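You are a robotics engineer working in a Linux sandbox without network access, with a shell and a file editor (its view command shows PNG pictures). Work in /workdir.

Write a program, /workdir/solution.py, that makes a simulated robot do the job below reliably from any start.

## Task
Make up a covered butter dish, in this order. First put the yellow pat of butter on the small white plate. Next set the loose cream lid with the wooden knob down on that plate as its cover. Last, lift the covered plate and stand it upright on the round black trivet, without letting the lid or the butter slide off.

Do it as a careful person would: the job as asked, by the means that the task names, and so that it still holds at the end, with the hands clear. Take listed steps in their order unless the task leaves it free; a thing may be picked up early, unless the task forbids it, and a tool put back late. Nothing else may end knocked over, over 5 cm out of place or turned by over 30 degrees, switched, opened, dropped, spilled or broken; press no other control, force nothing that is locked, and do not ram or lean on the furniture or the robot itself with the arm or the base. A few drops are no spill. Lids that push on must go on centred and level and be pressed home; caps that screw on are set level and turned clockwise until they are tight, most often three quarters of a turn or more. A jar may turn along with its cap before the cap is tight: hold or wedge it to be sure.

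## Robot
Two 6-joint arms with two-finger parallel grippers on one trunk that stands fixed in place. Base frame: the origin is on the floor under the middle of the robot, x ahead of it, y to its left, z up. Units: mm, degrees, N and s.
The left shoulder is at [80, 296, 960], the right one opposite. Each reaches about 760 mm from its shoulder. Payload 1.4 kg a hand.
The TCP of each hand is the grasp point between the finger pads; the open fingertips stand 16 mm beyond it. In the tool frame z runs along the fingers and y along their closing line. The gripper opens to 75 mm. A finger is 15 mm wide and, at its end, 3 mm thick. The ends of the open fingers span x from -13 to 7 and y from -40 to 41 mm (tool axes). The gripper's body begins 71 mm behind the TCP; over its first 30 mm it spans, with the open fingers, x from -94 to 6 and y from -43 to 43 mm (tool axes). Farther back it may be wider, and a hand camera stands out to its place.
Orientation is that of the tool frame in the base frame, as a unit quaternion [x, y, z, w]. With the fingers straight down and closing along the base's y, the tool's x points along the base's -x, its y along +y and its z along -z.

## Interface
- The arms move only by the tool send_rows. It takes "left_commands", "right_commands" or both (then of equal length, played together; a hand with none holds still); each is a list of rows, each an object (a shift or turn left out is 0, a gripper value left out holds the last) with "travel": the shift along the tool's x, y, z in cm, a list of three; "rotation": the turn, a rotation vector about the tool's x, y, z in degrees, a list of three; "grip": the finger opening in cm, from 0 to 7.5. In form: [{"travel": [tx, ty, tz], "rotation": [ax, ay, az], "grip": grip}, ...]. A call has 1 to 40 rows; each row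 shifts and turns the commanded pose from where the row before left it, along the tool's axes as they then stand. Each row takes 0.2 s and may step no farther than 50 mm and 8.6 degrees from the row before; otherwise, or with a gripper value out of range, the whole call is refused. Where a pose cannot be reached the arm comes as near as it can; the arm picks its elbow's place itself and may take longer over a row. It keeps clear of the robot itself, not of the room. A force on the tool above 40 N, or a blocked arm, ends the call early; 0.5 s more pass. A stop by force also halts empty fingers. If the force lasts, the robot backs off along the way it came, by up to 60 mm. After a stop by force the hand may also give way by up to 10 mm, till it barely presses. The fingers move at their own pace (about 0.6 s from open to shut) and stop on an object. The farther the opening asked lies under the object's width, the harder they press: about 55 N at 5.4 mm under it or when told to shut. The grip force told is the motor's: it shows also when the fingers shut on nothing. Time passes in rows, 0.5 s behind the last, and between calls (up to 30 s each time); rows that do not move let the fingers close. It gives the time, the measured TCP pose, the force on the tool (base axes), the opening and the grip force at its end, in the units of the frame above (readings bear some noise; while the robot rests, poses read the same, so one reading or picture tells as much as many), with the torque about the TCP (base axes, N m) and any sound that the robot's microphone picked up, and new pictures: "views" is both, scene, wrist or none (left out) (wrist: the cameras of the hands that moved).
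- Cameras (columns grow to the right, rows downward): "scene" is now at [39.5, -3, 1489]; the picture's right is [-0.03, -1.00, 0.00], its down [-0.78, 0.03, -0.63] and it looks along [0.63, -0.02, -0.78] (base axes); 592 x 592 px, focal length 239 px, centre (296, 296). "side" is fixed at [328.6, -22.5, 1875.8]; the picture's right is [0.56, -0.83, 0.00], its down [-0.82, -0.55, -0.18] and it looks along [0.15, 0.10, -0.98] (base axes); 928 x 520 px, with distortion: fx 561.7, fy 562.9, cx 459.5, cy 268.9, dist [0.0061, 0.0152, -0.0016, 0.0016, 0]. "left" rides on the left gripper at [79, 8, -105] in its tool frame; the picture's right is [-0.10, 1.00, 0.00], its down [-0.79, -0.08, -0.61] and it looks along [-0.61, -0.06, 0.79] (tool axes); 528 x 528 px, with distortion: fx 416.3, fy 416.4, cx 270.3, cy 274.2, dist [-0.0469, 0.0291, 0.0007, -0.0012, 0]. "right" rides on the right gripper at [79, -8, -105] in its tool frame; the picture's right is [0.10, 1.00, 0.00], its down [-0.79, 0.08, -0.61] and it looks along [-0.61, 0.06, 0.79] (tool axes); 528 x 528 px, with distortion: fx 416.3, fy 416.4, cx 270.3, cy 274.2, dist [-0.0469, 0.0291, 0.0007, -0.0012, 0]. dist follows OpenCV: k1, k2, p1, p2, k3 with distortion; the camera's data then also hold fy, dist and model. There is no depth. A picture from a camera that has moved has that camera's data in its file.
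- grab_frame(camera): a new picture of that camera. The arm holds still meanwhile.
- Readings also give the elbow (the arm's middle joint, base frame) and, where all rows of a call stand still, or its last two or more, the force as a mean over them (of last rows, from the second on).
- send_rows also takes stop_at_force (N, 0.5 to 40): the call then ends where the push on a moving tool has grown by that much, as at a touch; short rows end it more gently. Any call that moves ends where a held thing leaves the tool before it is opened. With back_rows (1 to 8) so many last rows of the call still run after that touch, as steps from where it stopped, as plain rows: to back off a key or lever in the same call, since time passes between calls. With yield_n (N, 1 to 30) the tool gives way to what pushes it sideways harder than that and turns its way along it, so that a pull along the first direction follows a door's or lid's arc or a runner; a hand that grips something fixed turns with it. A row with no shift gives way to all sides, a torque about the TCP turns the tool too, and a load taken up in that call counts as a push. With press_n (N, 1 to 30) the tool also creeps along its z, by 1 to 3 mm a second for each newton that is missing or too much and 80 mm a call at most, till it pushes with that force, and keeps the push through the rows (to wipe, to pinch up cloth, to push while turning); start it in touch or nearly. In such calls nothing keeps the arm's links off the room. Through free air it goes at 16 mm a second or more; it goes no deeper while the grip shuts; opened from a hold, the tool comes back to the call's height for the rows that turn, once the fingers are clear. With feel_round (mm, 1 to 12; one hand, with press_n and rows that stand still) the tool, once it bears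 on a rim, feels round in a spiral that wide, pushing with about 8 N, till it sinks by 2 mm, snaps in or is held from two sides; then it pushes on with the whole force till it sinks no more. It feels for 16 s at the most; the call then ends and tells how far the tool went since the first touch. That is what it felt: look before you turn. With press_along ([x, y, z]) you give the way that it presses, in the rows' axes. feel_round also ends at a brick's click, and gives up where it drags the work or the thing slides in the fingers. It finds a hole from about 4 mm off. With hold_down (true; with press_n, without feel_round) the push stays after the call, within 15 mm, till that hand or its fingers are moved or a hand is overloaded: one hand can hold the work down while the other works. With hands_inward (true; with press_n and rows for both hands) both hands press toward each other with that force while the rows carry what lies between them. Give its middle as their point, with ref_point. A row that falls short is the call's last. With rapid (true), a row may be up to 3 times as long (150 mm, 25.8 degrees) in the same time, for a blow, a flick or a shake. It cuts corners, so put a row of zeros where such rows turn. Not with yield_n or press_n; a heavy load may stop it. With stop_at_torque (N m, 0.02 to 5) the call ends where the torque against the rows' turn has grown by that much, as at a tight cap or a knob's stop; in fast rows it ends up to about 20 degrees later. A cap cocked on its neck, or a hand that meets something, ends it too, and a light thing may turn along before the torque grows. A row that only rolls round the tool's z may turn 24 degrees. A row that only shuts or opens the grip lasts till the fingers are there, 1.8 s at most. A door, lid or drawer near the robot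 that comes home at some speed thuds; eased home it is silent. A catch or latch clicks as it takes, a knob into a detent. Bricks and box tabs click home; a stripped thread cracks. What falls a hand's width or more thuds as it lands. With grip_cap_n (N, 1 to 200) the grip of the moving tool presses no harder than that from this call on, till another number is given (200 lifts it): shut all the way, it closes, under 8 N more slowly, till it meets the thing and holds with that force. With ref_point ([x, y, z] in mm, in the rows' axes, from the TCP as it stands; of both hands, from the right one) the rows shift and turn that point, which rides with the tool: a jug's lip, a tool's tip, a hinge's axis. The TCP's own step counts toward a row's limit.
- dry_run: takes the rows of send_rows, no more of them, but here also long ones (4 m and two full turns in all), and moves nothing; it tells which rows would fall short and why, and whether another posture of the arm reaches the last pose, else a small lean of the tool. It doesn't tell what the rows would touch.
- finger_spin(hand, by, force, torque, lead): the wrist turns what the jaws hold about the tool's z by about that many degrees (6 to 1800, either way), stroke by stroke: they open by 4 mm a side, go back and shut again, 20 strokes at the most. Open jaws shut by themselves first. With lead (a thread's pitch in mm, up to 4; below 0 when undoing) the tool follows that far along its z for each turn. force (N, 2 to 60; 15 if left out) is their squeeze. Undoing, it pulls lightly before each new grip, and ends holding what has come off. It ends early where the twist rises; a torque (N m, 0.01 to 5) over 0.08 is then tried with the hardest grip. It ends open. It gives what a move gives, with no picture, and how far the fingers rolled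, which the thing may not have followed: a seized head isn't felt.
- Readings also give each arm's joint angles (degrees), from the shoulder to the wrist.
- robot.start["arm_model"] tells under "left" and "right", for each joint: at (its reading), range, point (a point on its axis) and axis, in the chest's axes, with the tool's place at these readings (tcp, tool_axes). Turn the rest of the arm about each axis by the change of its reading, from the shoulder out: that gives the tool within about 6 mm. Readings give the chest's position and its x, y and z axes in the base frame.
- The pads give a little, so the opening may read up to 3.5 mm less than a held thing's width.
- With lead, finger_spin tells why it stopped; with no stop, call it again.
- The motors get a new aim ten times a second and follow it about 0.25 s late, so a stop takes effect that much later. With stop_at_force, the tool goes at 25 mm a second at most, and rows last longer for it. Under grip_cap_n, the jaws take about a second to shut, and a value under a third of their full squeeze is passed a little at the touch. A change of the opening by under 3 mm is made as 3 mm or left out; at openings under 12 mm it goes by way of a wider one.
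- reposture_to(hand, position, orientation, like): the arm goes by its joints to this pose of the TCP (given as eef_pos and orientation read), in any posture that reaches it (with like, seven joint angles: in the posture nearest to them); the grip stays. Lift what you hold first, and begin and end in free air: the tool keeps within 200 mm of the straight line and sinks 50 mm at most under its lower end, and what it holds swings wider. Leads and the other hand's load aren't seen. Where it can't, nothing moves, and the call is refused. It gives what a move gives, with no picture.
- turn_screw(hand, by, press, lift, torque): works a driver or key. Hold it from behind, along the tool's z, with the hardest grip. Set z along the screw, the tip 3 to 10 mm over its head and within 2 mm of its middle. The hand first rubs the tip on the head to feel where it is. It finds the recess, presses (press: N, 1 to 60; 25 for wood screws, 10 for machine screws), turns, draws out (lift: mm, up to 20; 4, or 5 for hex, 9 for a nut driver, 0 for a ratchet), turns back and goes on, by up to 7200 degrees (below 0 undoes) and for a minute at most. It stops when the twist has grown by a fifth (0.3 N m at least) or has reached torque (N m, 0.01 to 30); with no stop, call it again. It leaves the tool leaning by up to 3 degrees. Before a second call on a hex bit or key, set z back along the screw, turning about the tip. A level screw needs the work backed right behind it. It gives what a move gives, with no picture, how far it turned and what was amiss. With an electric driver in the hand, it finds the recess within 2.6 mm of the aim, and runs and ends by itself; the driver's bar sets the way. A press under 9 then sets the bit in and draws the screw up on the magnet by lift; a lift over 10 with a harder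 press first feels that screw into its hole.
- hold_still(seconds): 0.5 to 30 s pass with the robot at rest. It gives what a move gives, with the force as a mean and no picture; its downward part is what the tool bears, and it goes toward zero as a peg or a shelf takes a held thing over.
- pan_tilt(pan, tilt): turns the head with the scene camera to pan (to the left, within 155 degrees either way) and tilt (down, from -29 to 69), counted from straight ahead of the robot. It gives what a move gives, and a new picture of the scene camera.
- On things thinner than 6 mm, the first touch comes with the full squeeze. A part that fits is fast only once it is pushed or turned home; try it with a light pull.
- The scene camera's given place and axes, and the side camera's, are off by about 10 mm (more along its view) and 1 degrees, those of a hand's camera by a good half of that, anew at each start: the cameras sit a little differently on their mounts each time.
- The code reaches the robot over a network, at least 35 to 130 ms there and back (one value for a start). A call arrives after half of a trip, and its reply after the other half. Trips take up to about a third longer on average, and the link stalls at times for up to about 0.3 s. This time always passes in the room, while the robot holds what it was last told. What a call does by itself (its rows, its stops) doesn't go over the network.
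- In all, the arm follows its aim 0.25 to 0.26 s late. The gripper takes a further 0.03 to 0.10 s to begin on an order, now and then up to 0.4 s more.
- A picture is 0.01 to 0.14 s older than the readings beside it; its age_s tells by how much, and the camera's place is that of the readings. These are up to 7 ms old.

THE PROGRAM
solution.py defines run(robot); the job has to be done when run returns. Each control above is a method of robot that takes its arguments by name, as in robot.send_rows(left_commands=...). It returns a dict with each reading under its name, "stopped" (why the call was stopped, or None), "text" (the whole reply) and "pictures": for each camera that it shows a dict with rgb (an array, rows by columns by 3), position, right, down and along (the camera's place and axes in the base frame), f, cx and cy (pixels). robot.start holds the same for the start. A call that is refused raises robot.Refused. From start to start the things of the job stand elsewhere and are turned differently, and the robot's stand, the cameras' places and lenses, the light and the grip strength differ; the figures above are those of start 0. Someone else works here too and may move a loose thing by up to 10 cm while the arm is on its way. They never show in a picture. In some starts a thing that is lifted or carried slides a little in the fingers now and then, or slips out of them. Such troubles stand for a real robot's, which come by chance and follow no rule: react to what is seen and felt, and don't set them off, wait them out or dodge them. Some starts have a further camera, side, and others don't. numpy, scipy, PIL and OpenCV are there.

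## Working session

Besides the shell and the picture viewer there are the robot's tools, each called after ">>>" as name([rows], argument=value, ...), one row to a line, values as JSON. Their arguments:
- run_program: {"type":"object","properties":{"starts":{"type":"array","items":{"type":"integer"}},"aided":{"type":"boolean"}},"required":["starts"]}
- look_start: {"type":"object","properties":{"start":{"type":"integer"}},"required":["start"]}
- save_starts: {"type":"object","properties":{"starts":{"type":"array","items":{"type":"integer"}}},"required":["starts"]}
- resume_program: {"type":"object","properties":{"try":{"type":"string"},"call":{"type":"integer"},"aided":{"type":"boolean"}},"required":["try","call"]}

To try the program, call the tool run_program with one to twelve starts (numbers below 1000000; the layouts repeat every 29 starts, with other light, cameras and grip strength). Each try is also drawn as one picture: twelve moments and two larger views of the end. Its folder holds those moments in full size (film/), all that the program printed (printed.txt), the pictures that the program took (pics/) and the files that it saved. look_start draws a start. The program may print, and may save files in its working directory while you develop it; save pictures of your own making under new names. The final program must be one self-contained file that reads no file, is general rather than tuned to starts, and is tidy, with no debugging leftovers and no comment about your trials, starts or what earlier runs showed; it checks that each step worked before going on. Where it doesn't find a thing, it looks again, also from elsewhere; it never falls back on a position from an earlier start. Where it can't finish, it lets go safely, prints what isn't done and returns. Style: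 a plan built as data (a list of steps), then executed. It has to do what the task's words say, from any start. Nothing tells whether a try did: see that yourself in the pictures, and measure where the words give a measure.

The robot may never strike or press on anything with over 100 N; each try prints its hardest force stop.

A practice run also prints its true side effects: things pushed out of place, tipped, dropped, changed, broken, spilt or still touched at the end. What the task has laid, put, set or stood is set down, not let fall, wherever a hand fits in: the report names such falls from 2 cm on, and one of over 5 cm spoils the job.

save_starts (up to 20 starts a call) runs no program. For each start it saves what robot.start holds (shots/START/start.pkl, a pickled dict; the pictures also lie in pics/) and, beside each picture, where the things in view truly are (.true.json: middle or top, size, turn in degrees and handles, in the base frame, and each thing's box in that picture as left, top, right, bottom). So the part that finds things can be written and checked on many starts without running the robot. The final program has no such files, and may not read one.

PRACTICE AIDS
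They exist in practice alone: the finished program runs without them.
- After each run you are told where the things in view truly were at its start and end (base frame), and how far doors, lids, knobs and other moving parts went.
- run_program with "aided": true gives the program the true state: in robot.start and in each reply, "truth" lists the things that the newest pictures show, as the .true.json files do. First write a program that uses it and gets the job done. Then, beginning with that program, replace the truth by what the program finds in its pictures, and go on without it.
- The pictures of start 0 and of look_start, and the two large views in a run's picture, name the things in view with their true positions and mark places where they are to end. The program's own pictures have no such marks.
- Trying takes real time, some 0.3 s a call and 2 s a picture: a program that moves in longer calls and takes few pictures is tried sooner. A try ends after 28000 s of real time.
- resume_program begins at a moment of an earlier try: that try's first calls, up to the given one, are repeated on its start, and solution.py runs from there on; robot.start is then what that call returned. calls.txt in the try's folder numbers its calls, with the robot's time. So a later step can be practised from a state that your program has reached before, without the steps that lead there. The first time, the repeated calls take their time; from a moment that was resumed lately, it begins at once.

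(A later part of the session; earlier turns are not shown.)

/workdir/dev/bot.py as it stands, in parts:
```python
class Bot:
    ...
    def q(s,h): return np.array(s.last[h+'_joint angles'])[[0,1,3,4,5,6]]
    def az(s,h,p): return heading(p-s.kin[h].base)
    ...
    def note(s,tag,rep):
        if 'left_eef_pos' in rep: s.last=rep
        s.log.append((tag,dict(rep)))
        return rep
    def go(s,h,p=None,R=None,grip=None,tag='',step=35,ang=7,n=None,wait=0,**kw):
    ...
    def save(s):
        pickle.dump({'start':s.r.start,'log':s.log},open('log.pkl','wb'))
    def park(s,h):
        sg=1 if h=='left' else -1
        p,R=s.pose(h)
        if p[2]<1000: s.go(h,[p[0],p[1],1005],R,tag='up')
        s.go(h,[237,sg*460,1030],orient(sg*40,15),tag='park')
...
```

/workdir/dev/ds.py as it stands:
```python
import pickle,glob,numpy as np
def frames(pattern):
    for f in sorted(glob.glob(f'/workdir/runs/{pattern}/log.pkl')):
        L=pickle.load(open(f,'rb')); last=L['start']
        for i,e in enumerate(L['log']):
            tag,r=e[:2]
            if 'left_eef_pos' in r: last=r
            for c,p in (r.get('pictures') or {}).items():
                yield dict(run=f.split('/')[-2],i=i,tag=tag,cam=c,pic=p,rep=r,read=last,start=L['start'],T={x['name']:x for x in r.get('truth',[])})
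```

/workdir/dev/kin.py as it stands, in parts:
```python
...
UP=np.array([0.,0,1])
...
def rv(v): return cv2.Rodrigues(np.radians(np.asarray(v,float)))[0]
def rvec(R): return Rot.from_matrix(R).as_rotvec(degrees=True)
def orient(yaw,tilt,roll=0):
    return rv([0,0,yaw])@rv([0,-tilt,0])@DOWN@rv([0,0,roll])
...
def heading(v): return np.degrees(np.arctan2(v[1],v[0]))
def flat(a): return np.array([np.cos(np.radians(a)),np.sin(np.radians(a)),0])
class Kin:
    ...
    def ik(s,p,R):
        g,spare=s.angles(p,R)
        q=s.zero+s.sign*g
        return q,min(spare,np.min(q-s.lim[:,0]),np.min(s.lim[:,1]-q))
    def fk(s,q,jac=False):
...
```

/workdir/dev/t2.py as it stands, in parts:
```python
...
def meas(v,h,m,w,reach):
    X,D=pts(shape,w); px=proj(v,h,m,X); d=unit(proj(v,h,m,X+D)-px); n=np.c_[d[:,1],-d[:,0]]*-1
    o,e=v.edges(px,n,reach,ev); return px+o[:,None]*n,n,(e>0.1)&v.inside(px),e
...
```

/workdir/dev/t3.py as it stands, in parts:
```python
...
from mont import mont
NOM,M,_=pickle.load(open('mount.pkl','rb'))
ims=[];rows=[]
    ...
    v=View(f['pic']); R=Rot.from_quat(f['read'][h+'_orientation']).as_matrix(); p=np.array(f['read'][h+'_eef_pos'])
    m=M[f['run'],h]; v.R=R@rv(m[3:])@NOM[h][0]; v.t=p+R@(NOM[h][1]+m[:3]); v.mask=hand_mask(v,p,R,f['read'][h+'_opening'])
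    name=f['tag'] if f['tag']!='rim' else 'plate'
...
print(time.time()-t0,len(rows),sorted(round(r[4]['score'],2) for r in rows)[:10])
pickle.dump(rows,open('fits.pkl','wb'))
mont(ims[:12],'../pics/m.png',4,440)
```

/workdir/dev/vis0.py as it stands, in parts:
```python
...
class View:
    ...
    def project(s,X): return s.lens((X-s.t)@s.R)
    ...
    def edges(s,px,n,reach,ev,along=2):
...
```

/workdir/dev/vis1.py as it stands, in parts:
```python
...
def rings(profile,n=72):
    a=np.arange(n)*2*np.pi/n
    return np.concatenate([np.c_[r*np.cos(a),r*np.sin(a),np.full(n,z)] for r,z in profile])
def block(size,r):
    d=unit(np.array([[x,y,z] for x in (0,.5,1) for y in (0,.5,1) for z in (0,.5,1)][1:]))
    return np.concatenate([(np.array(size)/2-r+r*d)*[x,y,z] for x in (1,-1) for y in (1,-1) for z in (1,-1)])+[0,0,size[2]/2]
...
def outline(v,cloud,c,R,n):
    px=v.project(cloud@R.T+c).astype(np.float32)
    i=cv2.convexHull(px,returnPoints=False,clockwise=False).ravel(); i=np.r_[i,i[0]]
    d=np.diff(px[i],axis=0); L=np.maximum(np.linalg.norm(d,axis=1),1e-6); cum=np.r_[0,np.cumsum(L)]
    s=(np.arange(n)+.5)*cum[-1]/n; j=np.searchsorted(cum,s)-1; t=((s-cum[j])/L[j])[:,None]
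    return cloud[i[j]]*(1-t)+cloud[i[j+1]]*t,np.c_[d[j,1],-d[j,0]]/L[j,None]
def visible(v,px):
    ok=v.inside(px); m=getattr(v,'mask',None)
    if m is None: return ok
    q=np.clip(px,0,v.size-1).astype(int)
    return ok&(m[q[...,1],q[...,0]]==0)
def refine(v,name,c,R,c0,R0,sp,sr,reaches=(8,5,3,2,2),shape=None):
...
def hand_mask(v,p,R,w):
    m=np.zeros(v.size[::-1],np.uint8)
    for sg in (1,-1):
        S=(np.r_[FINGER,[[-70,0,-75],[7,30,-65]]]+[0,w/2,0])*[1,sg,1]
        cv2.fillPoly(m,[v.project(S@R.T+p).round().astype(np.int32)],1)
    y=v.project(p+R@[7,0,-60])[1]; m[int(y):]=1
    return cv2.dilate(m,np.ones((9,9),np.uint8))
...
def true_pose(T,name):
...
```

View /workdir/pics/m.png

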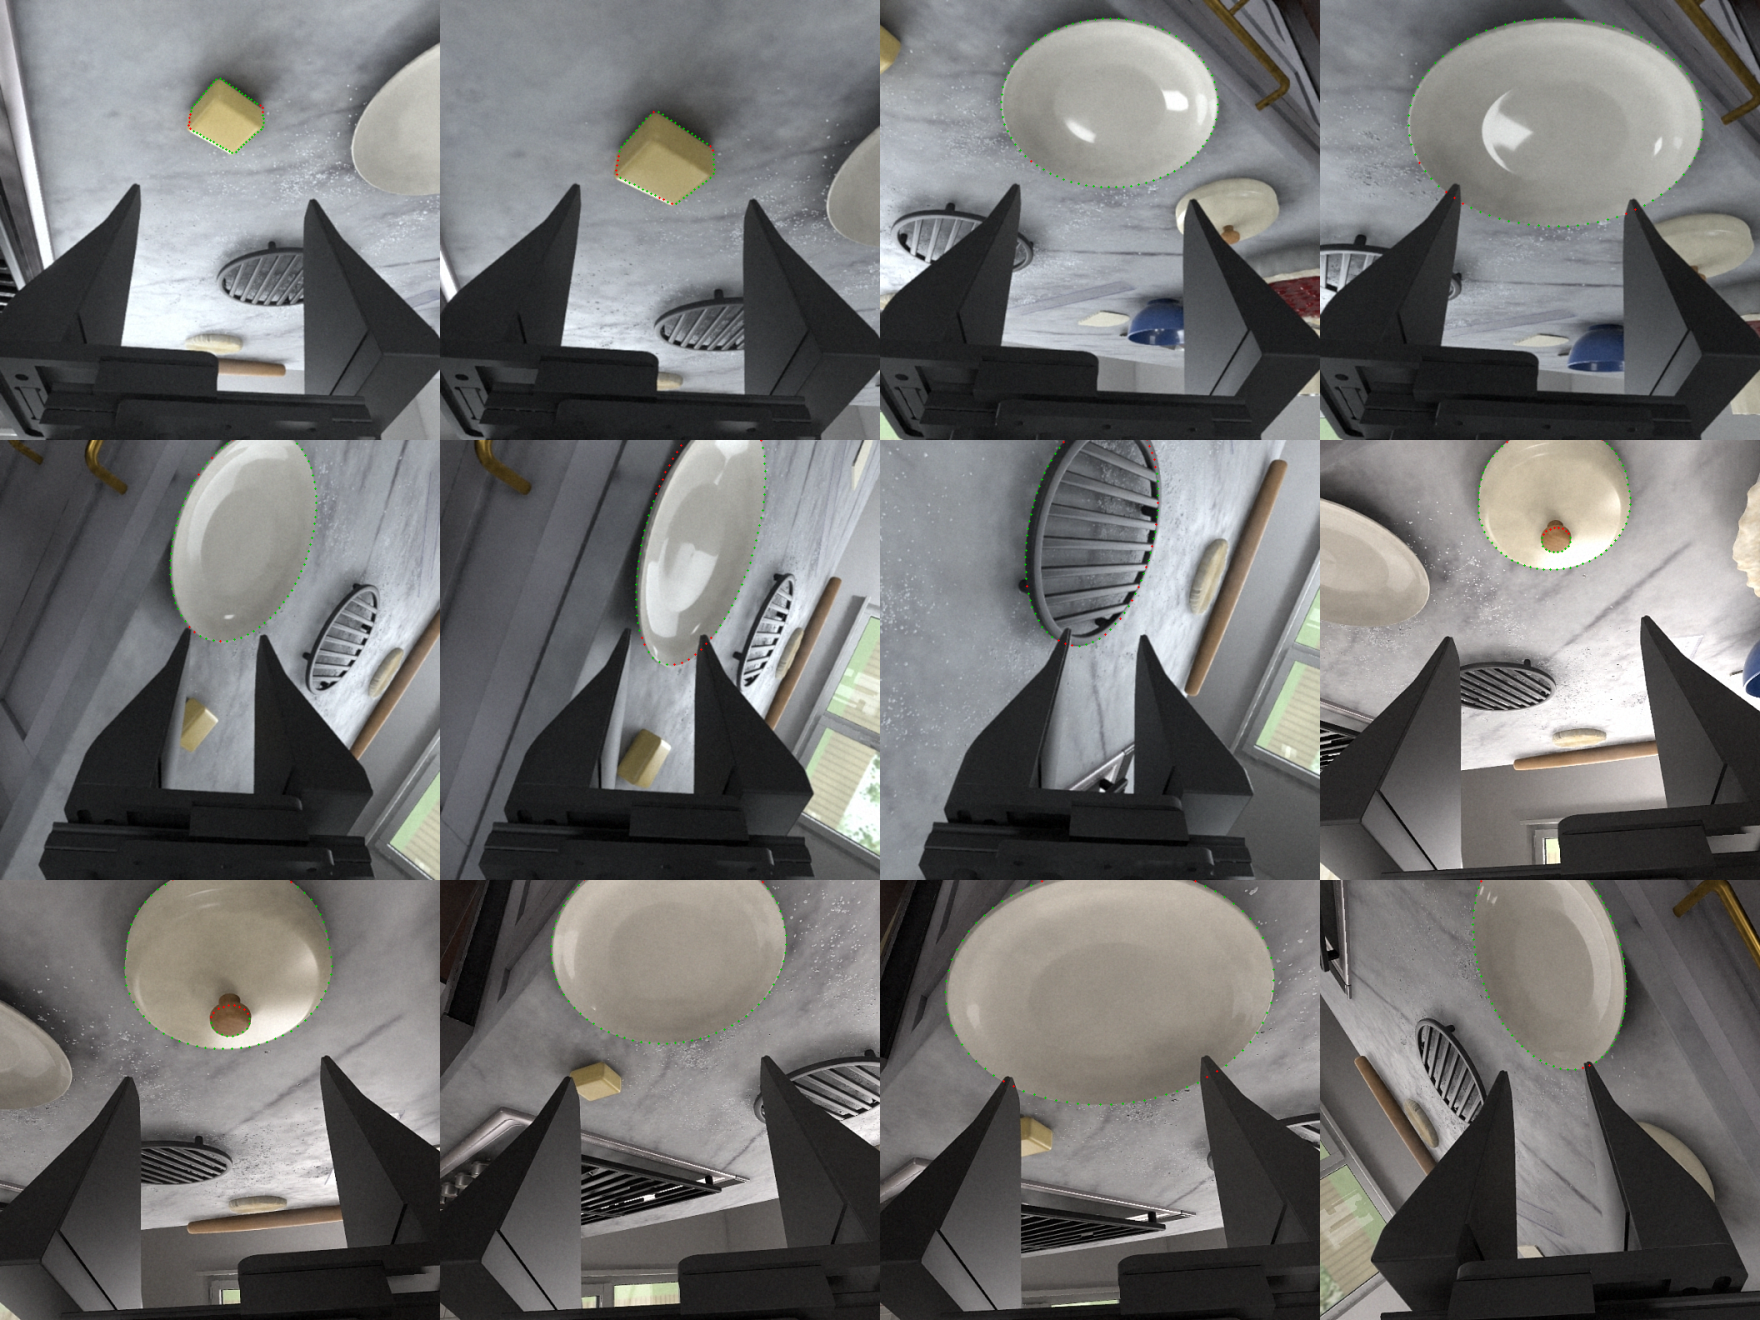

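```bash
cd /workdir/dev; cat > t4.py <<'E'
from vis1 import *
from ds import *
import scipy.sparse as sp
NOM,M,_=pickle.load(open('mount.pkl','rb'))
rows=pickle.load(open('fits.pkl','rb'))
key={(r[0],r[3]):r for r in rows}
def shapes(x):
    return {'plate':[(rings([(79.5,x[0]),(x[1],x[2]),(40,0)]),pale,80)],
 'lid':[(rings([(56,0.5),(x[3],x[4]),(x[5],x[6]),(40,x[7]),(10,26)]),pale,70),(rings([(x[8],x[9]),(x[10],x[11]),(x[10],x[12]),(x[13],44)],24),brown,20)],
 'butter':[(block((x[14],x[15],x[16]),x[17]),yellow,60)],
 'trivet':[(rings([(x[18],x[19]),(x[20],18)]),dark,80)]}
x0=np.array([19.5,64,6.5, 55.5,16,53,20,24, 7,35,10,38,41,7, 42,36,22,3, 90,10,90.])
# per-image camera pose from all objects, shape shared
obs=[]
for f in frames('004_*'):
    if (f['run'],f['i']) not in key or f['cam']=='scene': continue
    h=f['cam']; r=key[f['run'],f['i']]
    v=View(f['pic']); R=r[7]; p=r[6]
    m=M[f['run'],h]; v.R=R@rv(m[3:])@NOM[h][0]; v.t=p+R@(NOM[h][1]+m[:3]); v.mask=hand_mask(v,p,R,f['read'][h+'_opening'])
    name=f['tag'] if f['tag']!='rim' else 'plate'
    c0,R0=true_pose(f['T'],name); fit=r[4]
    if name!='butter':
        n=fit['R'][:,2]; fit['R']=rv(np.degrees(np.cross(UP,n)))
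    obs.append(dict(v=v,name=name,c0=c0,R0=R0,c=fit['c'],R=fit['R'],run=f['run'],h=h,q=r[8],p=p,Rt=R,start=f['start'],tag=f['tag']))
groups=sorted({(o['run'],o['h']) for o in obs})
K={g:Kin([o for o in obs if o['run']==g[0]][0]['start'],g[1]) for g in groups}
def grav(k,q):
    p,R,A,P=k.fk(q,True)
    pts=[(P[1]+P[2])/2,(P[2]+P[3])/2,P[3],p+R@[-44,0,-130]]; ms=[1.4,1.0,0.4,1.0]; first=[1,2,3,5]
    t=np.zeros(6)
    for X,m_,j in zip(pts,ms,first):
        for i in range(j+1): t[i]+=A[i]@np.cross(X-P[i],[0,0,-9.81e-3*m_])
    return t
x=x0.copy(); D=np.zeros((len(groups),6)); comp=np.zeros(3); bias=np.zeros(4)
names=['plate','lid','butter','trivet']
for it in range(5):
    S=shapes(x); lin=[]
    for o in obs:
        fit=refine(o['v'],o['name'],o['c'],o['R'],o['c0'],o['R0'],40,8,(3,2,2),S[o['name']]); o['c'],o['R']=fit['c'],fit['R']; o['score']=fit['score']
        v=o['v'];c=o['c'];R=o['R']
        # edge residual jacobians wrt pose and shape
        Ns=[];Xs=[];Js=[]
        for pi,(cloud,ev,n) in enumerate(S[o['name']]):
            X,N=outline(v,cloud,c,R,n); Xs.append(X);Ns.append(N)
            px=v.project(cloud@R.T+c); sup=(N@px.T).max(1); J=np.zeros((n,len(x)))
            for j in range(len(x)):
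                xx=x.copy(); xx[j]+=0.2; cl=shapes(xx)[o['name']][pi][0]
                if not np.array_equal(cl,cloud): J[:,j]=((N@v.project(cl@R.T+c).T).max(1)-sup)/0.2
            Js.append(J)
        X=np.concatenate(Xs);N=np.concatenate(Ns);Js=np.concatenate(Js)
        A=X@R.T;px=v.project(A+c); off,e=np.concatenate([np.array(v.edges(v.project(a@R.T+c),b,3,s[1])) for a,b,s in zip(Xs,Ns,S[o['name']])],1)
        G=np.stack([np.sum((v.project(A+c+0.1*e_)-px)*N,1)*10 for e_ in np.eye(3)],1)
        Jp=np.c_[G,np.radians(np.cross(A,G))]; bi=names.index(o['name'])
        w=np.clip(e,0,9)/(np.clip(e,0,9)+0.03)*visible(v,px)/(1+((off-bias[bi])/1.0)**2)/1.2
        lin.append((Jp*w[:,None],Js*w[:,None],off*w,w,bi))
    ng=len(groups); nx=len(x); nv=nx+4+3+6*ng+6*len(obs); Hh=np.zeros((nv,nv)); bb=np.zeros(nv)
    def add(idx,J,r): Hh[np.ix_(idx,idx)]+=J.T@J; bb[idx]+=J.T@r
    mods=[]
    for i,(o,(Jp,Js,r,w,bi)) in enumerate(zip(obs,lin)):
        pi=nx+7+6*ng+6*i+np.arange(6)
        add(np.r_[np.arange(nx),nx+bi,pi],np.c_[Js,w,Jp],r)
        g=groups.index((o['run'],o['h'])); k=K[groups[g]]; _,_,A,P=k.fk(o['q'],True)
        # apparent = inverse of true error
        Jq=-np.vstack([np.radians(np.cross(A,o['c0']-P)).T,A.T]); tq=grav(k,o['q'])
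        Jc=np.c_[Jq[:,1]*tq[1],Jq[:,2]*tq[2],Jq[:,3:]@tq[3:]]
        cur=np.r_[o['c']-o['c0'],rvec(o['R']@o['R0'].T)]
        Cn=Jq@np.diag(np.array([.1,.1,.1,.3,.3,.3])**2)@Jq.T+np.diag([.5,.5,.5,.1,.1,.5 if o['name']=='butter' else 100])**2
        Wm=np.linalg.inv(np.linalg.cholesky(Cn))
        add(np.r_[nx+4+np.arange(3),nx+7+6*g+np.arange(6),pi],Wm@np.c_[Jc,Jq,-np.eye(6)],Wm@cur); mods.append((Jc,Jq,cur,g,pi))
    add(np.arange(nx),np.eye(nx)/2,(x0-x)/2); add(nx+np.arange(7),np.eye(7)*0.5,np.zeros(7))
    add(nx+7+np.arange(6*ng),np.eye(6*ng)/1.5,np.zeros(6*ng))
    sol=np.linalg.solve(Hh,bb); x=x+np.clip(sol[:nx],-1,1); bias=sol[nx:nx+4]; comp=sol[nx+4:nx+7]; D=sol[nx+7:nx+7+6*ng].reshape(-1,6)
    print(x.round(1),bias,comp,[round(np.mean([o['score'] for o in obs if o['name']==n]),2) for n in names])
print(D.round(1)); print(D.std(0))
res={}
for o,(Jc,Jq,cur,g,pi) in zip(obs,mods):
    Z=rv([0,0,-heading(o['p']-K[groups[g]].base)]); r=cur+sol[pi]-Jc@comp-Jq@D[g]
    res.setdefault(o['tag'],[]).append(np.r_[Z@r[:3],(Z@r[3:])[:2]])
for k,r in res.items(): print(k,'mean',np.mean(r,0).round(1),'sd',np.std(r,0).round(1))
E
time python3 t4.py
```

```text
[20.5 63.   7.  55.6 16.1 53.3 19.4 24.   8.  34.8 10.5 37.  41.   7.5 43.  37.  22.7  4.  90.4  9.9 90.5] [ 0.97 -0.85 -0.18 -4.04] [ 0.08 -0.02  1.04] [np.float64(0.82), np.float64(0.78), np.float64(0.69), np.float64(0.71)]
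[21.4 62.6  7.5 55.6 16.3 52.7 19.9 24.   8.6 35.1 10.6 36.6 41.   7.8 44.  38.  23.   4.8 90.2 10.1 89.5] [ 1.1  -0.85 -0.18 -3.82] [ 0.07 -0.    0.9 ] [np.float64(0.83), np.float64(0.84), np.float64(0.71), np.float64(0.72)]
[21.7 63.   7.9 55.6 16.4 52.4 20.2 24.   9.  35.4 10.6 36.5 40.9  8.  45.  39.  23.3  5.1 90.3 10.1 88.5] [ 1.14 -0.84 -0.29 -3.46] [0.07 0.   0.93] [np.float64(0.83), np.float64(0.82), np.float64(0.72), np.float64(0.71)]
[21.8 63.4  8.4 55.6 16.4 52.1 20.4 24.   9.2 35.6 10.6 36.5 41.   8.1 45.5 39.8 23.3  5.2 90.2 10.3 87.5] [ 1.1  -0.83 -0.32 -3.5 ] [ 0.07 -0.01  0.98] [np.float64(0.83), np.float64(0.82), np.float64(0.73), np.float64(0.71)]
[21.9 64.   8.9 55.6 16.5 52.1 20.5 24.   9.4 35.8 10.6 36.6 41.   8.1 45.5 39.9 23.3  5.3 90.3 10.3 86.9] [ 1.17 -0.77 -0.32 -3.46] [ 0.07 -0.01  1.04] [np.float64(0.83), np.float64(0.81), np.float64(0.73), np.float64(0.69)]
[[-0.2 -2.3  1.8 -2.4 -2.2 -2.4]
 [ 1.  -2.9  1.8 -3.3  0.6 -3.3]
 [-0.  -1.1  0.5 -0.6 -0.4  0.2]
 [-0.8  0.7 -1.5  2.2 -0.9  1.1]
 [-0.8  0.9 -1.5  1.8 -1.8 -4. ]
 [-2.7  1.8 -2.4  3.1 -3.8  1.1]
 [ 0.4 -2.2  1.5 -2.1  0.1 -1.1]
 [ 1.3 -2.1  1.3 -2.2  1.3 -1.8]
 [-0.3 -0.3 -0.3  0.6 -1.  -0. ]
 [ 0.7  0.2 -1.1  0.8  1.8 -2.3]
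 [-1.2  0.8 -1.2  2.1 -0.3  0.9]
 [ 0.  -1.6  0.8 -0.8 -0.1  1.6]]
[1.02 1.49 1.44 2.06 1.47 1.83]
butter mean [-0.  -0.3 -0.  -0.1  0. ] sd [1.7 2.5 1.6 0.3 0.4]
plate mean [-0.4 -0.4 -0.1 -0.1  0. ] sd [1.9 2.  1.3 0.2 0.2]
rim mean [ 0.5  0.3  0.9  0.1 -0.1] sd [1.9 1.7 3.6 0.2 0.5]
trivet mean [-0.5 -0.1 -1.1  0.   0.1] sd [0.7 1.6 1.3 0.1 0.2]
lid mean [-0.1  0.7 -0.3  0.1  0. ] sd [1.5 2.  1.3 0.2 0.3]
real	0m7.412s
user	0m6.870s
sys	0m0.557s
```

```bash
cd /workdir/dev; sed -i 's/add(nx+np.arange(7),np.eye(7)\*0.5,np.zeros(7))/add(nx+np.arange(7),np.diag([1e3]*4+[.5]*3),np.zeros(7))/' t4.py; python3 t4.py | awk 'NR==5 || NR>17'; cat > t5.py <<'E'
from kin import *
import glob,re
allr=[]
for d in sorted(glob.glob('../runs/004_*')):
    L=pickle.load(open(d+'/log.pkl','rb')); st=L['start']
    K={h:Kin(st,h) for h in ('left','right')}
    pose=lambda r,h:(np.array(r[h+'_eef_pos']),Rot.from_quat(r[h+'_orientation']).as_matrix())
    cmd={h:pose(st,h) for h in K}; meas=dict(cmd)
    for line in open(d+'/printed.txt'):
        m=re.match(r'(\d+) (\w+) (left|right) cmd \[(.*?)\] err \[(.*?)\] rot \[(.*?)\]',line)
        if not m: continue
        r=L['log'][int(m[1])-1][1]; h=m[3]; p,R=pose(r,h)
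        tp=p-np.array(m[5].split(),float); tR=rv(np.array(m[6].split(),float)).T@R
        cp,cR=cmd[h]; mp,mR=meas[h]; T=cR@mR.T
        cmd[h]=(cp+T@(tp-mp),T@tR); q0=K[h].ik(mp,mR)[0]; meas[h]=(p,R)
        qc=K[h].ik(*cmd[h])[0]; q=K[h].ik(p,R)[0]
        _,_,A,P=K[h].fk(q,True); tau=np.einsum('ij,ij->i',A,np.cross(p-P,r[h+'_ft_force'])/1000+r[h+'_wrist_torque'])
        allr.append((d[-6:],h,q-q0,qc-q,tau,m[2]))
for key in sorted({a[:2] for a in allr}):
    dq=np.array([a[2] for a in allr if a[:2]==key]); lag=np.array([a[3] for a in allr if a[:2]==key]); out=[]
    for j in range(6):
        ok=np.abs(dq[:,j])>1; A=np.c_[np.sign(dq[ok,j]),np.ones(ok.sum())]; s=np.linalg.lstsq(A,lag[ok,j],rcond=None)[0]
        out.append(f'{s[0]:.2f}{s[1]:+.2f}({np.std(lag[ok,j]-A@s):.2f})')
    print(key,' '.join(out))
lag=np.array([a[3] for a in allr]); tau=np.array([a[4] for a in allr])
for j in range(6):
    s=np.polyfit(tau[:,j],lag[:,j],1); print(j,s,np.std(lag[:,j]-np.polyval(s,tau[:,j])).round(2),np.std(lag[:,j]).round(2))
for a in allr[:14]: print(a[1][0],a[5][:6].ljust(6),a[2].round(0),a[3],a[4])
E
python3 t5.py
```

```text
[21.9 62.8  8.3 55.3 15.9 51.9 19.4 24.   9.  35.2 10.2 36.2 40.7  6.8 45.2 39.6 22.9  5.1 87.5 13.2 88.2] [ 0. -0. -0. -0.] [ 0.05 -0.11  0.93] [np.float64(0.82), np.float64(0.85), np.float64(0.72), np.float64(0.71)]
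[1.06 1.74 1.9  2.38 1.52 1.72]
butter mean [-0.  -0.5  0.  -0.1  0. ] sd [1.7 2.7 1.8 0.3 0.4]
plate mean [-0.7 -0.5  0.1 -0.1  0. ] sd [2.1 2.  1.4 0.2 0.2]
rim mean [ 0.7  0.5  1.1  0.1 -0.1] sd [2.1 1.9 4.  0.2 0.5]
trivet mean [-1.2  0.3 -2.4  0.2  0.3] sd [1.7 2.4 1.7 0.4 0.2]
lid mean [ 0.4  0.6 -0.7  0.1 -0. ] sd [1.6 2.  1.4 0.2 0.2]
('start0', 'left') 0.21+0.01(0.26) 0.51+0.21(0.35) 0.38-0.16(0.57) 0.27+0.00(0.43) -0.04+0.33(0.28) 0.50-0.17(0.08)
('start0', 'right') 0.20-0.12(0.14) 0.56-0.10(0.38) 0.54+0.01(0.30) 0.35-0.11(0.34) -0.01+0.07(0.12) 0.26-0.01(0.06)
('start1', 'left') 0.01-0.21(0.15) 0.54+0.13(0.28) 0.50-0.17(0.36) 0.47-0.11(0.25) 0.12+0.14(0.37) 0.33-0.05(0.22)
('start1', 'right') 0.17+0.03(0.23) 0.61+0.07(0.36) 0.75-0.08(0.55) 0.56-0.04(0.42) 0.28+0.39(0.31) 0.34+0.22(0.27)
('start2', 'left') 0.15+0.08(0.15) 0.64+0.31(0.30) 0.61-0.51(0.48) 0.33+0.35(0.37) 0.19+0.15(0.32) 0.10-0.06(0.22)
('start2', 'right') 0.15-0.05(0.10) 0.62+0.03(0.24) 0.35+0.05(0.42) 0.36+0.13(0.31) 0.15+0.21(0.08) 0.20-0.13(0.15)
('start4', 'left') 0.17-0.07(0.18) 0.52+0.09(0.43) 0.14+0.16(0.76) 0.25-0.08(0.56) 0.41-0.14(0.36) 0.20-0.16(0.20)
('start4', 'right') 0.05-0.02(0.15) 0.73-0.13(0.48) 0.55+0.46(0.41) 0.39-0.54(0.29) -0.08+0.39(0.02) 0.27-0.06(0.18)
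('start5', 'left') 0.00-0.14(0.18) 0.56+0.06(0.40) 0.47-0.11(0.56) 0.24+0.01(0.58) -0.01-0.15(0.04) 0.31-0.07(0.21)
('start5', 'right') 0.29-0.24(0.20) 0.77+0.09(0.19) 0.67+0.01(0.59) 0.22-0.12(0.35) -0.06+0.29(0.04) 0.53-0.41(0.21)
('start8', 'left') 0.20-0.08(0.06) 0.44-0.14(0.28) 0.22+0.28(0.43) 0.27-0.15(0.23) 0.06+0.08(0.00) 0.17-0.03(0.07)
('start8', 'right') 0.15+0.02(0.12) 0.65+0.29(0.26) 0.62-0.46(0.44) 0.61+0.26(0.30) 0.01+0.41(0.09) 0.21+0.17(0.12)
0 [-0.14 -0.07] 0.23 0.23
1 [ 0.  -0.1] 0.67 0.67
2 [-0.22  0.  ] 0.67 0.78
3 [0.03 0.03] 0.59 0.59
4 [-0.25  0.02] 0.33 0.34
5 [-0.5   0.04] 0.28 0.29
l up     [ -0.  -4. -22.  27.   0.  -0.] [ 0.09 -0.12 -1.18  0.58 -0.06  0.09] [ 0.02  0.51  0.9   0.22  0.06 -0.07]
l park   [-53. -14.   4.  -6.  -0. -12.] [-0.5  -0.48  0.54 -0.5  -0.6  -0.67] [ 0.17 -0.49 -1.03 -0.38 -0.12  0.13]
r up     [ -0.  -4. -23.  28.   0.   0.] [ 0.1  -0.27 -0.23 -0.1   0.01  0.  ] [ 0.28  0.66  1.47  0.53 -0.15  0.07]
r park   [-53. -14.   6.  -8.  -0. -13.] [-0.38 -0.52  0.48 -0.42 -0.92 -0.25] [ 0.26  0.25  0.72  0.36 -0.12 -0.01]
r butter [ 55.  37. -47.  -2.  -0.   2.] [ 0.14  0.47 -0.34  0.05  0.56  0.33] [-0.02  1.84  3.75  3.16 -0.03 -0.01]
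r butter [  0.   6.   9. -13.   1.   0.] [-0.01  0.57  0.45 -0.66  0.32  0.17] [ 0.28 -0.84 -0.51 -0.01 -0.14 -0.01]
r back   [-0. -3. -4.  9. -0. -0.] [ 0.09 -0.89 -0.47  0.36  0.19  0.12] [-0.08  1.86  2.55  1.65  0.    0.01]
r plate  [ 25.   0. -14.  16.   0.  -0.] [ 0.02  0.67 -1.38  1.12  0.36  0.42] [ 0.17 -0.35 -0.53 -0.48 -0.09 -0.08]
r plate  [ -0.   1.  16. -16.  -0.   0.] [-0.35  0.57  0.39 -0.54  0.13  0.22] [ 0.03 -0.75 -0.65 -0.2   0.02 -0.03]
r back   [ -0.   0. -10.  11.  -0.  -0.] [-0.44 -0.69 -0.29  0.22 -0.07  0.31] [ 0.28  1.19  1.26  0.65 -0.07 -0.02]
r rim    [-11. -52.  73. -47.  -8.  83.] [-0.06 -0.46  0.37 -0.58  0.08  0.26] [-0.21 -0.17 -0.11 -0.01  0.05 -0.07]
r rim    [  0.  -0.  24. -36.  -1.   1.] [-0.38  0.34  0.38 -0.58 -0.78  0.14] [-0.28 -1.15 -1.59 -0.65 -0.    0.12]
r back   [-0. -3. -8. 13. -1. -0.] [-0.5  -0.32 -0.7   0.25 -1.01  0.08] [-0.22  0.58  0.85  0.32  0.2  -0.11]
r trivet [ -7.  60. -71.   9.   4.   4.] [-0.29  0.24 -0.31  0.1   0.19  0.28] [ 1.18  0.99  2.88  2.   -0.58 -0.43]
```

```bash
cd /workdir/dev; cat > e4.py <<'E'
import builtins
OUT=open('out.txt','w')
def print(*a): builtins.print(*a,file=OUT,flush=True)
def run(robot):
    b=Bot(robot)
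    try:
        for h in ('left','right'): b.park(h)
        h='right'
        for X,R in ((np.array([420,-150,1000.]),orient(22,57,90)),(np.array([620,-200,990.]),orient(10,40,0))):
            b.go(h,X+[0,0,20],R); b.go(h,X,R)
            u=flat(b.az(h,X)); Z=rv([0,0,-b.az(h,X)])
            for name,d,seq in (('z',UP,[-2]*4+[2]*9+[-2]*9+[6]*3+[-6]*3),('r',u,[2]*4+[-2]*7+[2]*7),('t',np.cross(UP,u),[2]*4+[-2]*6+[2]*5)):
                p0=b.pose(h)[0]; c=0; q0=b.q(h)
                for s in seq:
                    Rm=b.pose(h)[1]; c+=s
                    r=b.note('step',robot.send_rows(right_commands=[{'travel':(Rm.T@d*s/10).tolist()}]))
                    print('STEP',name,c,(Z@(b.pose(h)[0]-p0)).round(1),(b.q(h)-q0).round(1),(Z@r['right_ft_force']).round(1))
    finally:
        b.save()
E
cat kin.py bot.py e4.py > ../solution.py
```

```text
(no output)
```

>>> run_program(starts=[1], aided=true)

```text
start 1: the program ran to its end; ended at 111 s after 130 calls; force stops 0; side effects: none; picture: runs/005_start1/film.png
truly, at the start (base frame, mm): butter pat middle [517.0, -190.0, 921.0]; butter plate top [461.0, -23.0, 916.0], turned -179.0 degrees; lid middle [489.0, 170.0, 932.0], turned -90.0 degrees; side plate middle [461.0, -23.0, 920.0], turned -179.0 degrees; trivet top [756.0, -30.0, 928.0], turned 9.0 degrees; oven mode dial middle [374.0, -512.0, 817.0], turned to 0.0 degrees (shut 0.0, open 270.0); white pie dish middle [534.0, 420.0, 932.0], turned -90.0 degrees; cherry pie middle [534.0, 420.0, 939.0], turned -90.0 degrees; front left hob knob middle [538.0, -578.0, 924.0], turned to 0.0 degrees (shut 0.0, open 180.0); baking unit top drawer middle [631.0, 90.0, 744.0], slid to 0.0 (shut 0.0, open 420.0); back left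 hob knob middle [538.0, -668.0, 924.0], turned to 0.0 degrees (shut 0.0, open 180.0)
truly, at the end (base frame, mm): butter pat middle [517.0, -190.0, 921.0]; butter plate top [461.0, -23.0, 916.0], turned -179.0 degrees; lid middle [489.0, 170.0, 932.0], turned -90.0 degrees; side plate middle [461.0, -23.0, 920.0], turned -179.0 degrees; trivet top [756.0, -30.0, 928.0], turned 9.0 degrees; trivet middle [756.0, -30.0, 919.0], turned 9.0 degrees; cherry pie middle [534.0, 420.0, 939.0], turned -90.0 degrees; white pie dish middle [534.0, 420.0, 932.0], turned -90.0 degrees; hob grate middle [774.0, -534.0, 931.0], turned -90.0 degrees; pastry strip middle [435.0, 747.0, 916.0]; baking unit top drawer middle [631.0, 90.0, 744.0], slid to 0.0 (shut 0.0, open 420.0); front left hob knob middle [538.0, -578.0, 924.0], turned to 0.0 degrees (shut 0.0, open 180.0); pastry strip middle [482.0, 746.0, 916.0]; pastry strip middle [526.0, 750.0, 916.0]; oven mode dial middle [374.0, -512.0, 817.0], turned to 0.0 degrees (shut 0.0, open 270.0)
truly, parts that move: oven mode dial turns from 0 (shut) to 270 (open) degrees: 0 at the start, 0 to 0 on the way, 0 at the end; front left hob knob turns from 0 (shut) to 180 (open) degrees: 0 at the start, 0 to 0 on the way, 0 at the end; baking unit top drawer slides from 0 (shut) to 420 (open) mm: 0 at the start, 0 to 0 on the way, 0 at the end; back left hob knob turns from 0 (shut) to 180 (open) degrees: 0 at the start, 0 to 0 on the way, 0 at the end; back right hob knob turns from 0 (shut) to 180 (open) degrees: 0 at the start, 0 to 0 on the way, 0 at the end
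```

```bash
cd /workdir/runs; grep STEP 005_start1/out.txt | awk '{$1="";print}' | tr -s ' ' | sed 's/\[ /[/g' | awk 'NR<=28 || (NR>=62 && NR<=89)'; grep STEP 005_start1/out.txt | awk 'NR>28 && NR<62 || NR>89' | sed 's/STEP //; s/\].*//' | tr -s ' ' | tr '\n' ';'
```

```text
 z -2 [0.4 -0.1 -0.2] [0. 0.1 0. -0.3 0. 0. ] [-0.2 -1.5 1.3]
 z -4 [0.4 -0.3 -2.1] [0. 0.4 0.3 -0.9 0. 0. ] [-0.1 -0.8 1.9]
 z -6 [1.1 -0.2 -3.7] [0. 0.7 0.5 -1.4 0. 0. ] [2.4 -1.2 4.4]
 z -8 [1.7 -0.3 -5.4] [0. 1. 0.8 -1.9 0. 0. ] [-0.3 -0.6 1.4]
 z -6 [1.7 -0.5 -5.3] [0. 1. 0.7 -1.9 0. 0. ] [-0.1 -1. 0.1]
 z -4 [1.6 -0.9 -5.5] [-0.1 1. 0.7 -1.8 -0.1 0. ] [0.8 -0.7 -0.2]
 z -2 [0.8 -0.5 -6.8] [0. 1. 0.7 -1.4 0. 0. ] [0.3 -0.4 -1.2]
 z 0 [-0.1 -0.3 -7.8] [0. 1. 0.5 -0.7 0. 0. ] [0.4 -0.3 -2.8]
 z 2 [0.1 -0. -5.8] [0. 0.8 0.2 -0.2 0. 0. ] [0.7 -1.3 -2.5]
 z 4 [0.3 -0.1 -3.9] [0. 0.7 -0.2 0.3 0. 0. ] [0.4 -0.6 -2.8]
 z 6 [-0.6 0. -2.1] [0. 0.3 -0.4 0.8 0. 0. ] [0.1 -1. -2.2]
 z 8 [-0.3 -0.2 -0.5] [0. 0.3 -0.8 1.3 0. 0. ] [1.3 -0.8 -2.3]
 z 10 [-0.1 -0.1 1.3] [0. 0.2 -1.1 1.7 0. 0. ] [0.4 -0.4 -2.4]
 z 8 [-0.2 -0. 1.4] [0. 0.2 -1.1 1.7 0. 0. ] [1.5 -0.6 -0.6]
 z 6 [-0.2 -0. 1.3] [0. 0.2 -1.1 1.7 0. 0. ] [1.4 -1.9 -0.3]
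 z 4 [0.7 -0.3 2.4] [0. 0.2 -1. 1.3 0. 0. ] [1.5 -1. 1.2]
 z 2 [1. -0.3 2.1] [0. 0.2 -0.7 0.7 0. 0. ] [3. -1.8 2.1]
 z 0 [0.1 -0.3 0.2] [0. 0.2 -0.3 0.3 0. 0. ] [-1.4 0.3 2.3]
 z -2 [1.4 -0.2 -0.2] [0. 0.4 -0.2 -0.3 0. 0. ] [-0.9 -0.3 1.8]
 z -4 [1.6 -0.3 -1.9] [0. 0.6 0.1 -0.8 0. 0. ] [-1.1 -0.3 3.6]
 z -6 [0.8 -0.2 -4.2] [0. 0.7 0.6 -1.3 0. 0. ] [-0.9 -0.8 1.5]
 z -8 [1.3 -0.2 -6.4] [0. 0.9 0.9 -1.9 0. 0. ] [1.9 -2. 3.1]
 z -2 [-0.2 -0.1 -8.9] [0. 1. 0.9 -1.3 0. 0. ] [-0.7 -0.8 -2.6]
 z 4 [-0.2 0.9 -5. ] [0.2 0.7 0. 0.1 0. 0. ] [0.9 -0.7 -2.5]
 z 10 [0.3 0.6 2.2] [0.1 0.1 -1.2 1.8 0. 0. ] [-0.1 -1.4 -2.6]
 z 4 [1.6 0.4 4.3] [0.1 0.1 -1.1 1. 0. 0. ] [0.2 -0.8 1. ]
 z -2 [0.7 0.7 -0.5] [0.2 0.3 0. -0.5 0. 0. ] [-1. -1.1 2.9]
 z -8 [1.4 0.3 -6.5] [0.1 1. 0.9 -2. 0. 0. ] [-0.7 -0.3 1.6]
 z -2 [0.6 0.1 2.4] [0. -0.6 0.7 -0.8 0. 0. ] [7.5 0.6 2.2]
 z -4 [1.2 -0. 1. ] [0. -0.6 1. -1.2 0. 0. ] [7.6 0.5 2.4]
 z -6 [0.8 0.1 -1.9] [0. -0.7 1.9 -1.8 0. 0. ] [8.2 0.1 1.5]
 z -8 [1.2 -0. -3.9] [0. -0.7 2.3 -2.2 0. 0. ] [8. 0.4 1.5]
 z -6 [1. 0. -4.1] [0. -0.8 2.4 -2.3 0. 0. ] [-1.6 1.1 -2.1]
 z -4 [1.4 -0. -0.6] [0. -0.8 1.8 -1.9 0. 0. ] [-2.2 0.5 -2.8]
 z -2 [2.1 0. 4.3] [0. -0.8 0.8 -1.3 0. 0. ] [-4. -0.2 -2.9]
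 z 0 [1.5 0. 5.8] [0. -0.8 0.5 -1. 0. 0. ] [-2.8 0.4 -2.2]
 z 2 [2.5 0.1 12.1] [0. -0.9 -0.6 -0.4 0. 0. ] [-4.4 1.2 -2.7]
 z 4 [1.7 -0.1 14.4] [0. -0.9 -1.1 0.2 0. 0. ] [-8.3 0.3 -3.7]
 z 6 [2.4 -0. 21.7] [0. -0.9 -2.4 1. 0. 0. ] [-6.2 0.4 -2.1]
 z 8 [1.6 0. 24.1] [0. -0.9 -3.2 1.8 0. 0. ] [-8.8 0.4 -3.8]
 z 10 [2.5 0.1 25.5] [0. -0.6 -4. 2.2 0. 0. ] [-7.8 0.5 -3.2]
 z 8 [2.7 0.1 25.1] [0. -0.6 -4. 2.2 0. 0. ] [2.6 -1.2 1.8]
 z 6 [1.7 0.1 19. ] [0. -0.5 -2.8 1.6 0. 0. ] [8.2 1. 3.8]
 z 4 [2. -0.2 17.3] [0. -0.5 -2.5 1.3 0. 0. ] [4.8 -0.5 2.3]
 z 2 [1.7 -0.2 10.8] [0. -0.4 -1.4 0.6 0. 0. ] [0.6 0.5 0.3]
 z 0 [2.3 -0. 9.7] [0. -0.4 -1.1 0.2 0. 0. ] [-2.1 0.3 -0.4]
 z -2 [1.7 -0.3 5. ] [0. -0.4 -0.1 -0.4 0. 0. ] [6.2 0.2 2.8]
 z -4 [2.5 -0.1 2.8] [0. -0.4 0.4 -1. 0. 0. ] [7.2 0.9 2.9]
 z -6 [1.8 -0.2 -1.8] [0. -0.4 1.3 -1.5 0. 0. ] [7.6 1.1 1.6]
 z -8 [1.8 -0.2 -4.1] [0. -0.6 2.1 -2.3 0. 0. ] [5.6 0.3 0.1]
 z -2 [0.9 -0.3 -1. ] [0. -0.6 1.4 -1.5 0. 0. ] [-2.7 -0. -2.3]
 z 4 [2.6 0.2 15. ] [0.1 -0.7 -1.5 0.4 0.1 0. ] [-7.2 0.1 -2.4]
 z 10 [2.8 0.1 28.2] [0. -0.7 -4.2 2.3 0.1 0. ] [-10.3 -0.2 -4.1]
 z 4 [2.5 -0.7 21.1] [0. -0.6 -3. 1.5 0. 0. ] [6.5 0.3 3.7]
 z -2 [0.9 -0.2 3.8] [0. -0.5 0.1 -0.4 0. 0. ] [7.2 -0.1 1.1]
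 z -8 [1.9 -0.2 -3.3] [0. -0.6 2. -2.1 0. 0. ] [14.5 1.6 3.6]
r 2 [ 1. -0.7 -1.7;r 4 [ 1.6 -0.1 -5.5;r 6 [ 2. 0.6 -7.1;r 8 [ 3.9 0.4 -6.8;r 6 [ 3.9 0.7 -6.6;r 4 [ 3.7 -0.3 -6.2;r 2 [ 3.3 -0.2 -3.5;r 0 [ 1.7 -0.1 -3.3;r -2 [-0.2 -0.4 -2.7;r -4 [-1.8 0. -2. ;r -6 [-2.9 0.6 -1.6;r -4 [-2.8 0.2 -1.7;r -2 [-3. 0.2 -2.5;r 0 [-2.8 -0. -4.4;r 2 [-1.8 0.5 -7.1;r 4 [ 0.9 0.3 -7.3;r 6 [ 2. 0.8 -7.9;r 8 [ 4.4 0.5 -6.6;t 2 [ 0. 0.9 -0.3;t 4 [ 0.5 2.8 -0.4;t 6 [ 0.9 5.2 -0.3;t 8 [ 0.8 7.2 -0.5;t 6 [ 0.8 5.4 -0.1;t 4 [ 1.1 4.7 -0.2;t 2 [0.7 1.9 0. ;t 0 [0.5 0.9 0.1;t -2 [ 0.1 -1.5 0.2;t -4 [-0. -3.2 0.1;t -2 [ 0. -2. 0.2;t 0 [ 0.1 -1.2 0.1;t 2 [ 0.3 2. -0.1;t 4 [ 0.3 3.7 -0.2;t 6 [0.8 5.8 0. ;r 2 [ 1.3 -0.1 2.4;r 4 [ 3.5 -0.1 10.3;r 6 [ 5.2 -0.2 11.5;r 8 [ 7.3 -0.1 12.5;r 6 [ 7.5 -0.1 12.8;r 4 [ 4.7 -0.5 3.3;r 2 [ 2. -0.4 -1.3;r 0 [ 0.2 -0. -0.1;r -2 [-1.9 -0.1 -1.3;r -4 [-4.7 -0.1 -0.6;r -6 [-6.3 -0.3 -0.4;r -4 [-6.2 -0.3 -0.4;r -2 [-2.6 -0.2 7.3;r 0 [-0.2 -0.4 11.3;r 2 [ 2. -0.5 10.7;r 4 [ 4.2 -0.4 10.9;r 6 [ 5.7 -0.3 10.3;r 8 [ 8.5 -1. 10.9;t 2 [-0.1 1. 0.2;t 4 [-0.1 2.4 0.4;t 6 [-0.2 2.6 0.4;t 8 [-0.1 4.1 0.3;t 6 [-0.2 2.4 0.1;t 4 [-0.1 2.3 0.2;t 2 [-0.1 1.4 0.4;t 0 [-0.1 1. 0.4;t -2 [-0.3 -1. 0.3;t -4 [-0.5 -4.2 0.5;t -2 [-0.6 -2.7 0.1;t 0 [-0.4 -1.7 -0.1;t 2 [-0.5 -1.1 -0.1;t 4 [-0.7 -0.4 -0.3;t 6 [-0.5 2.1 0. ;
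```

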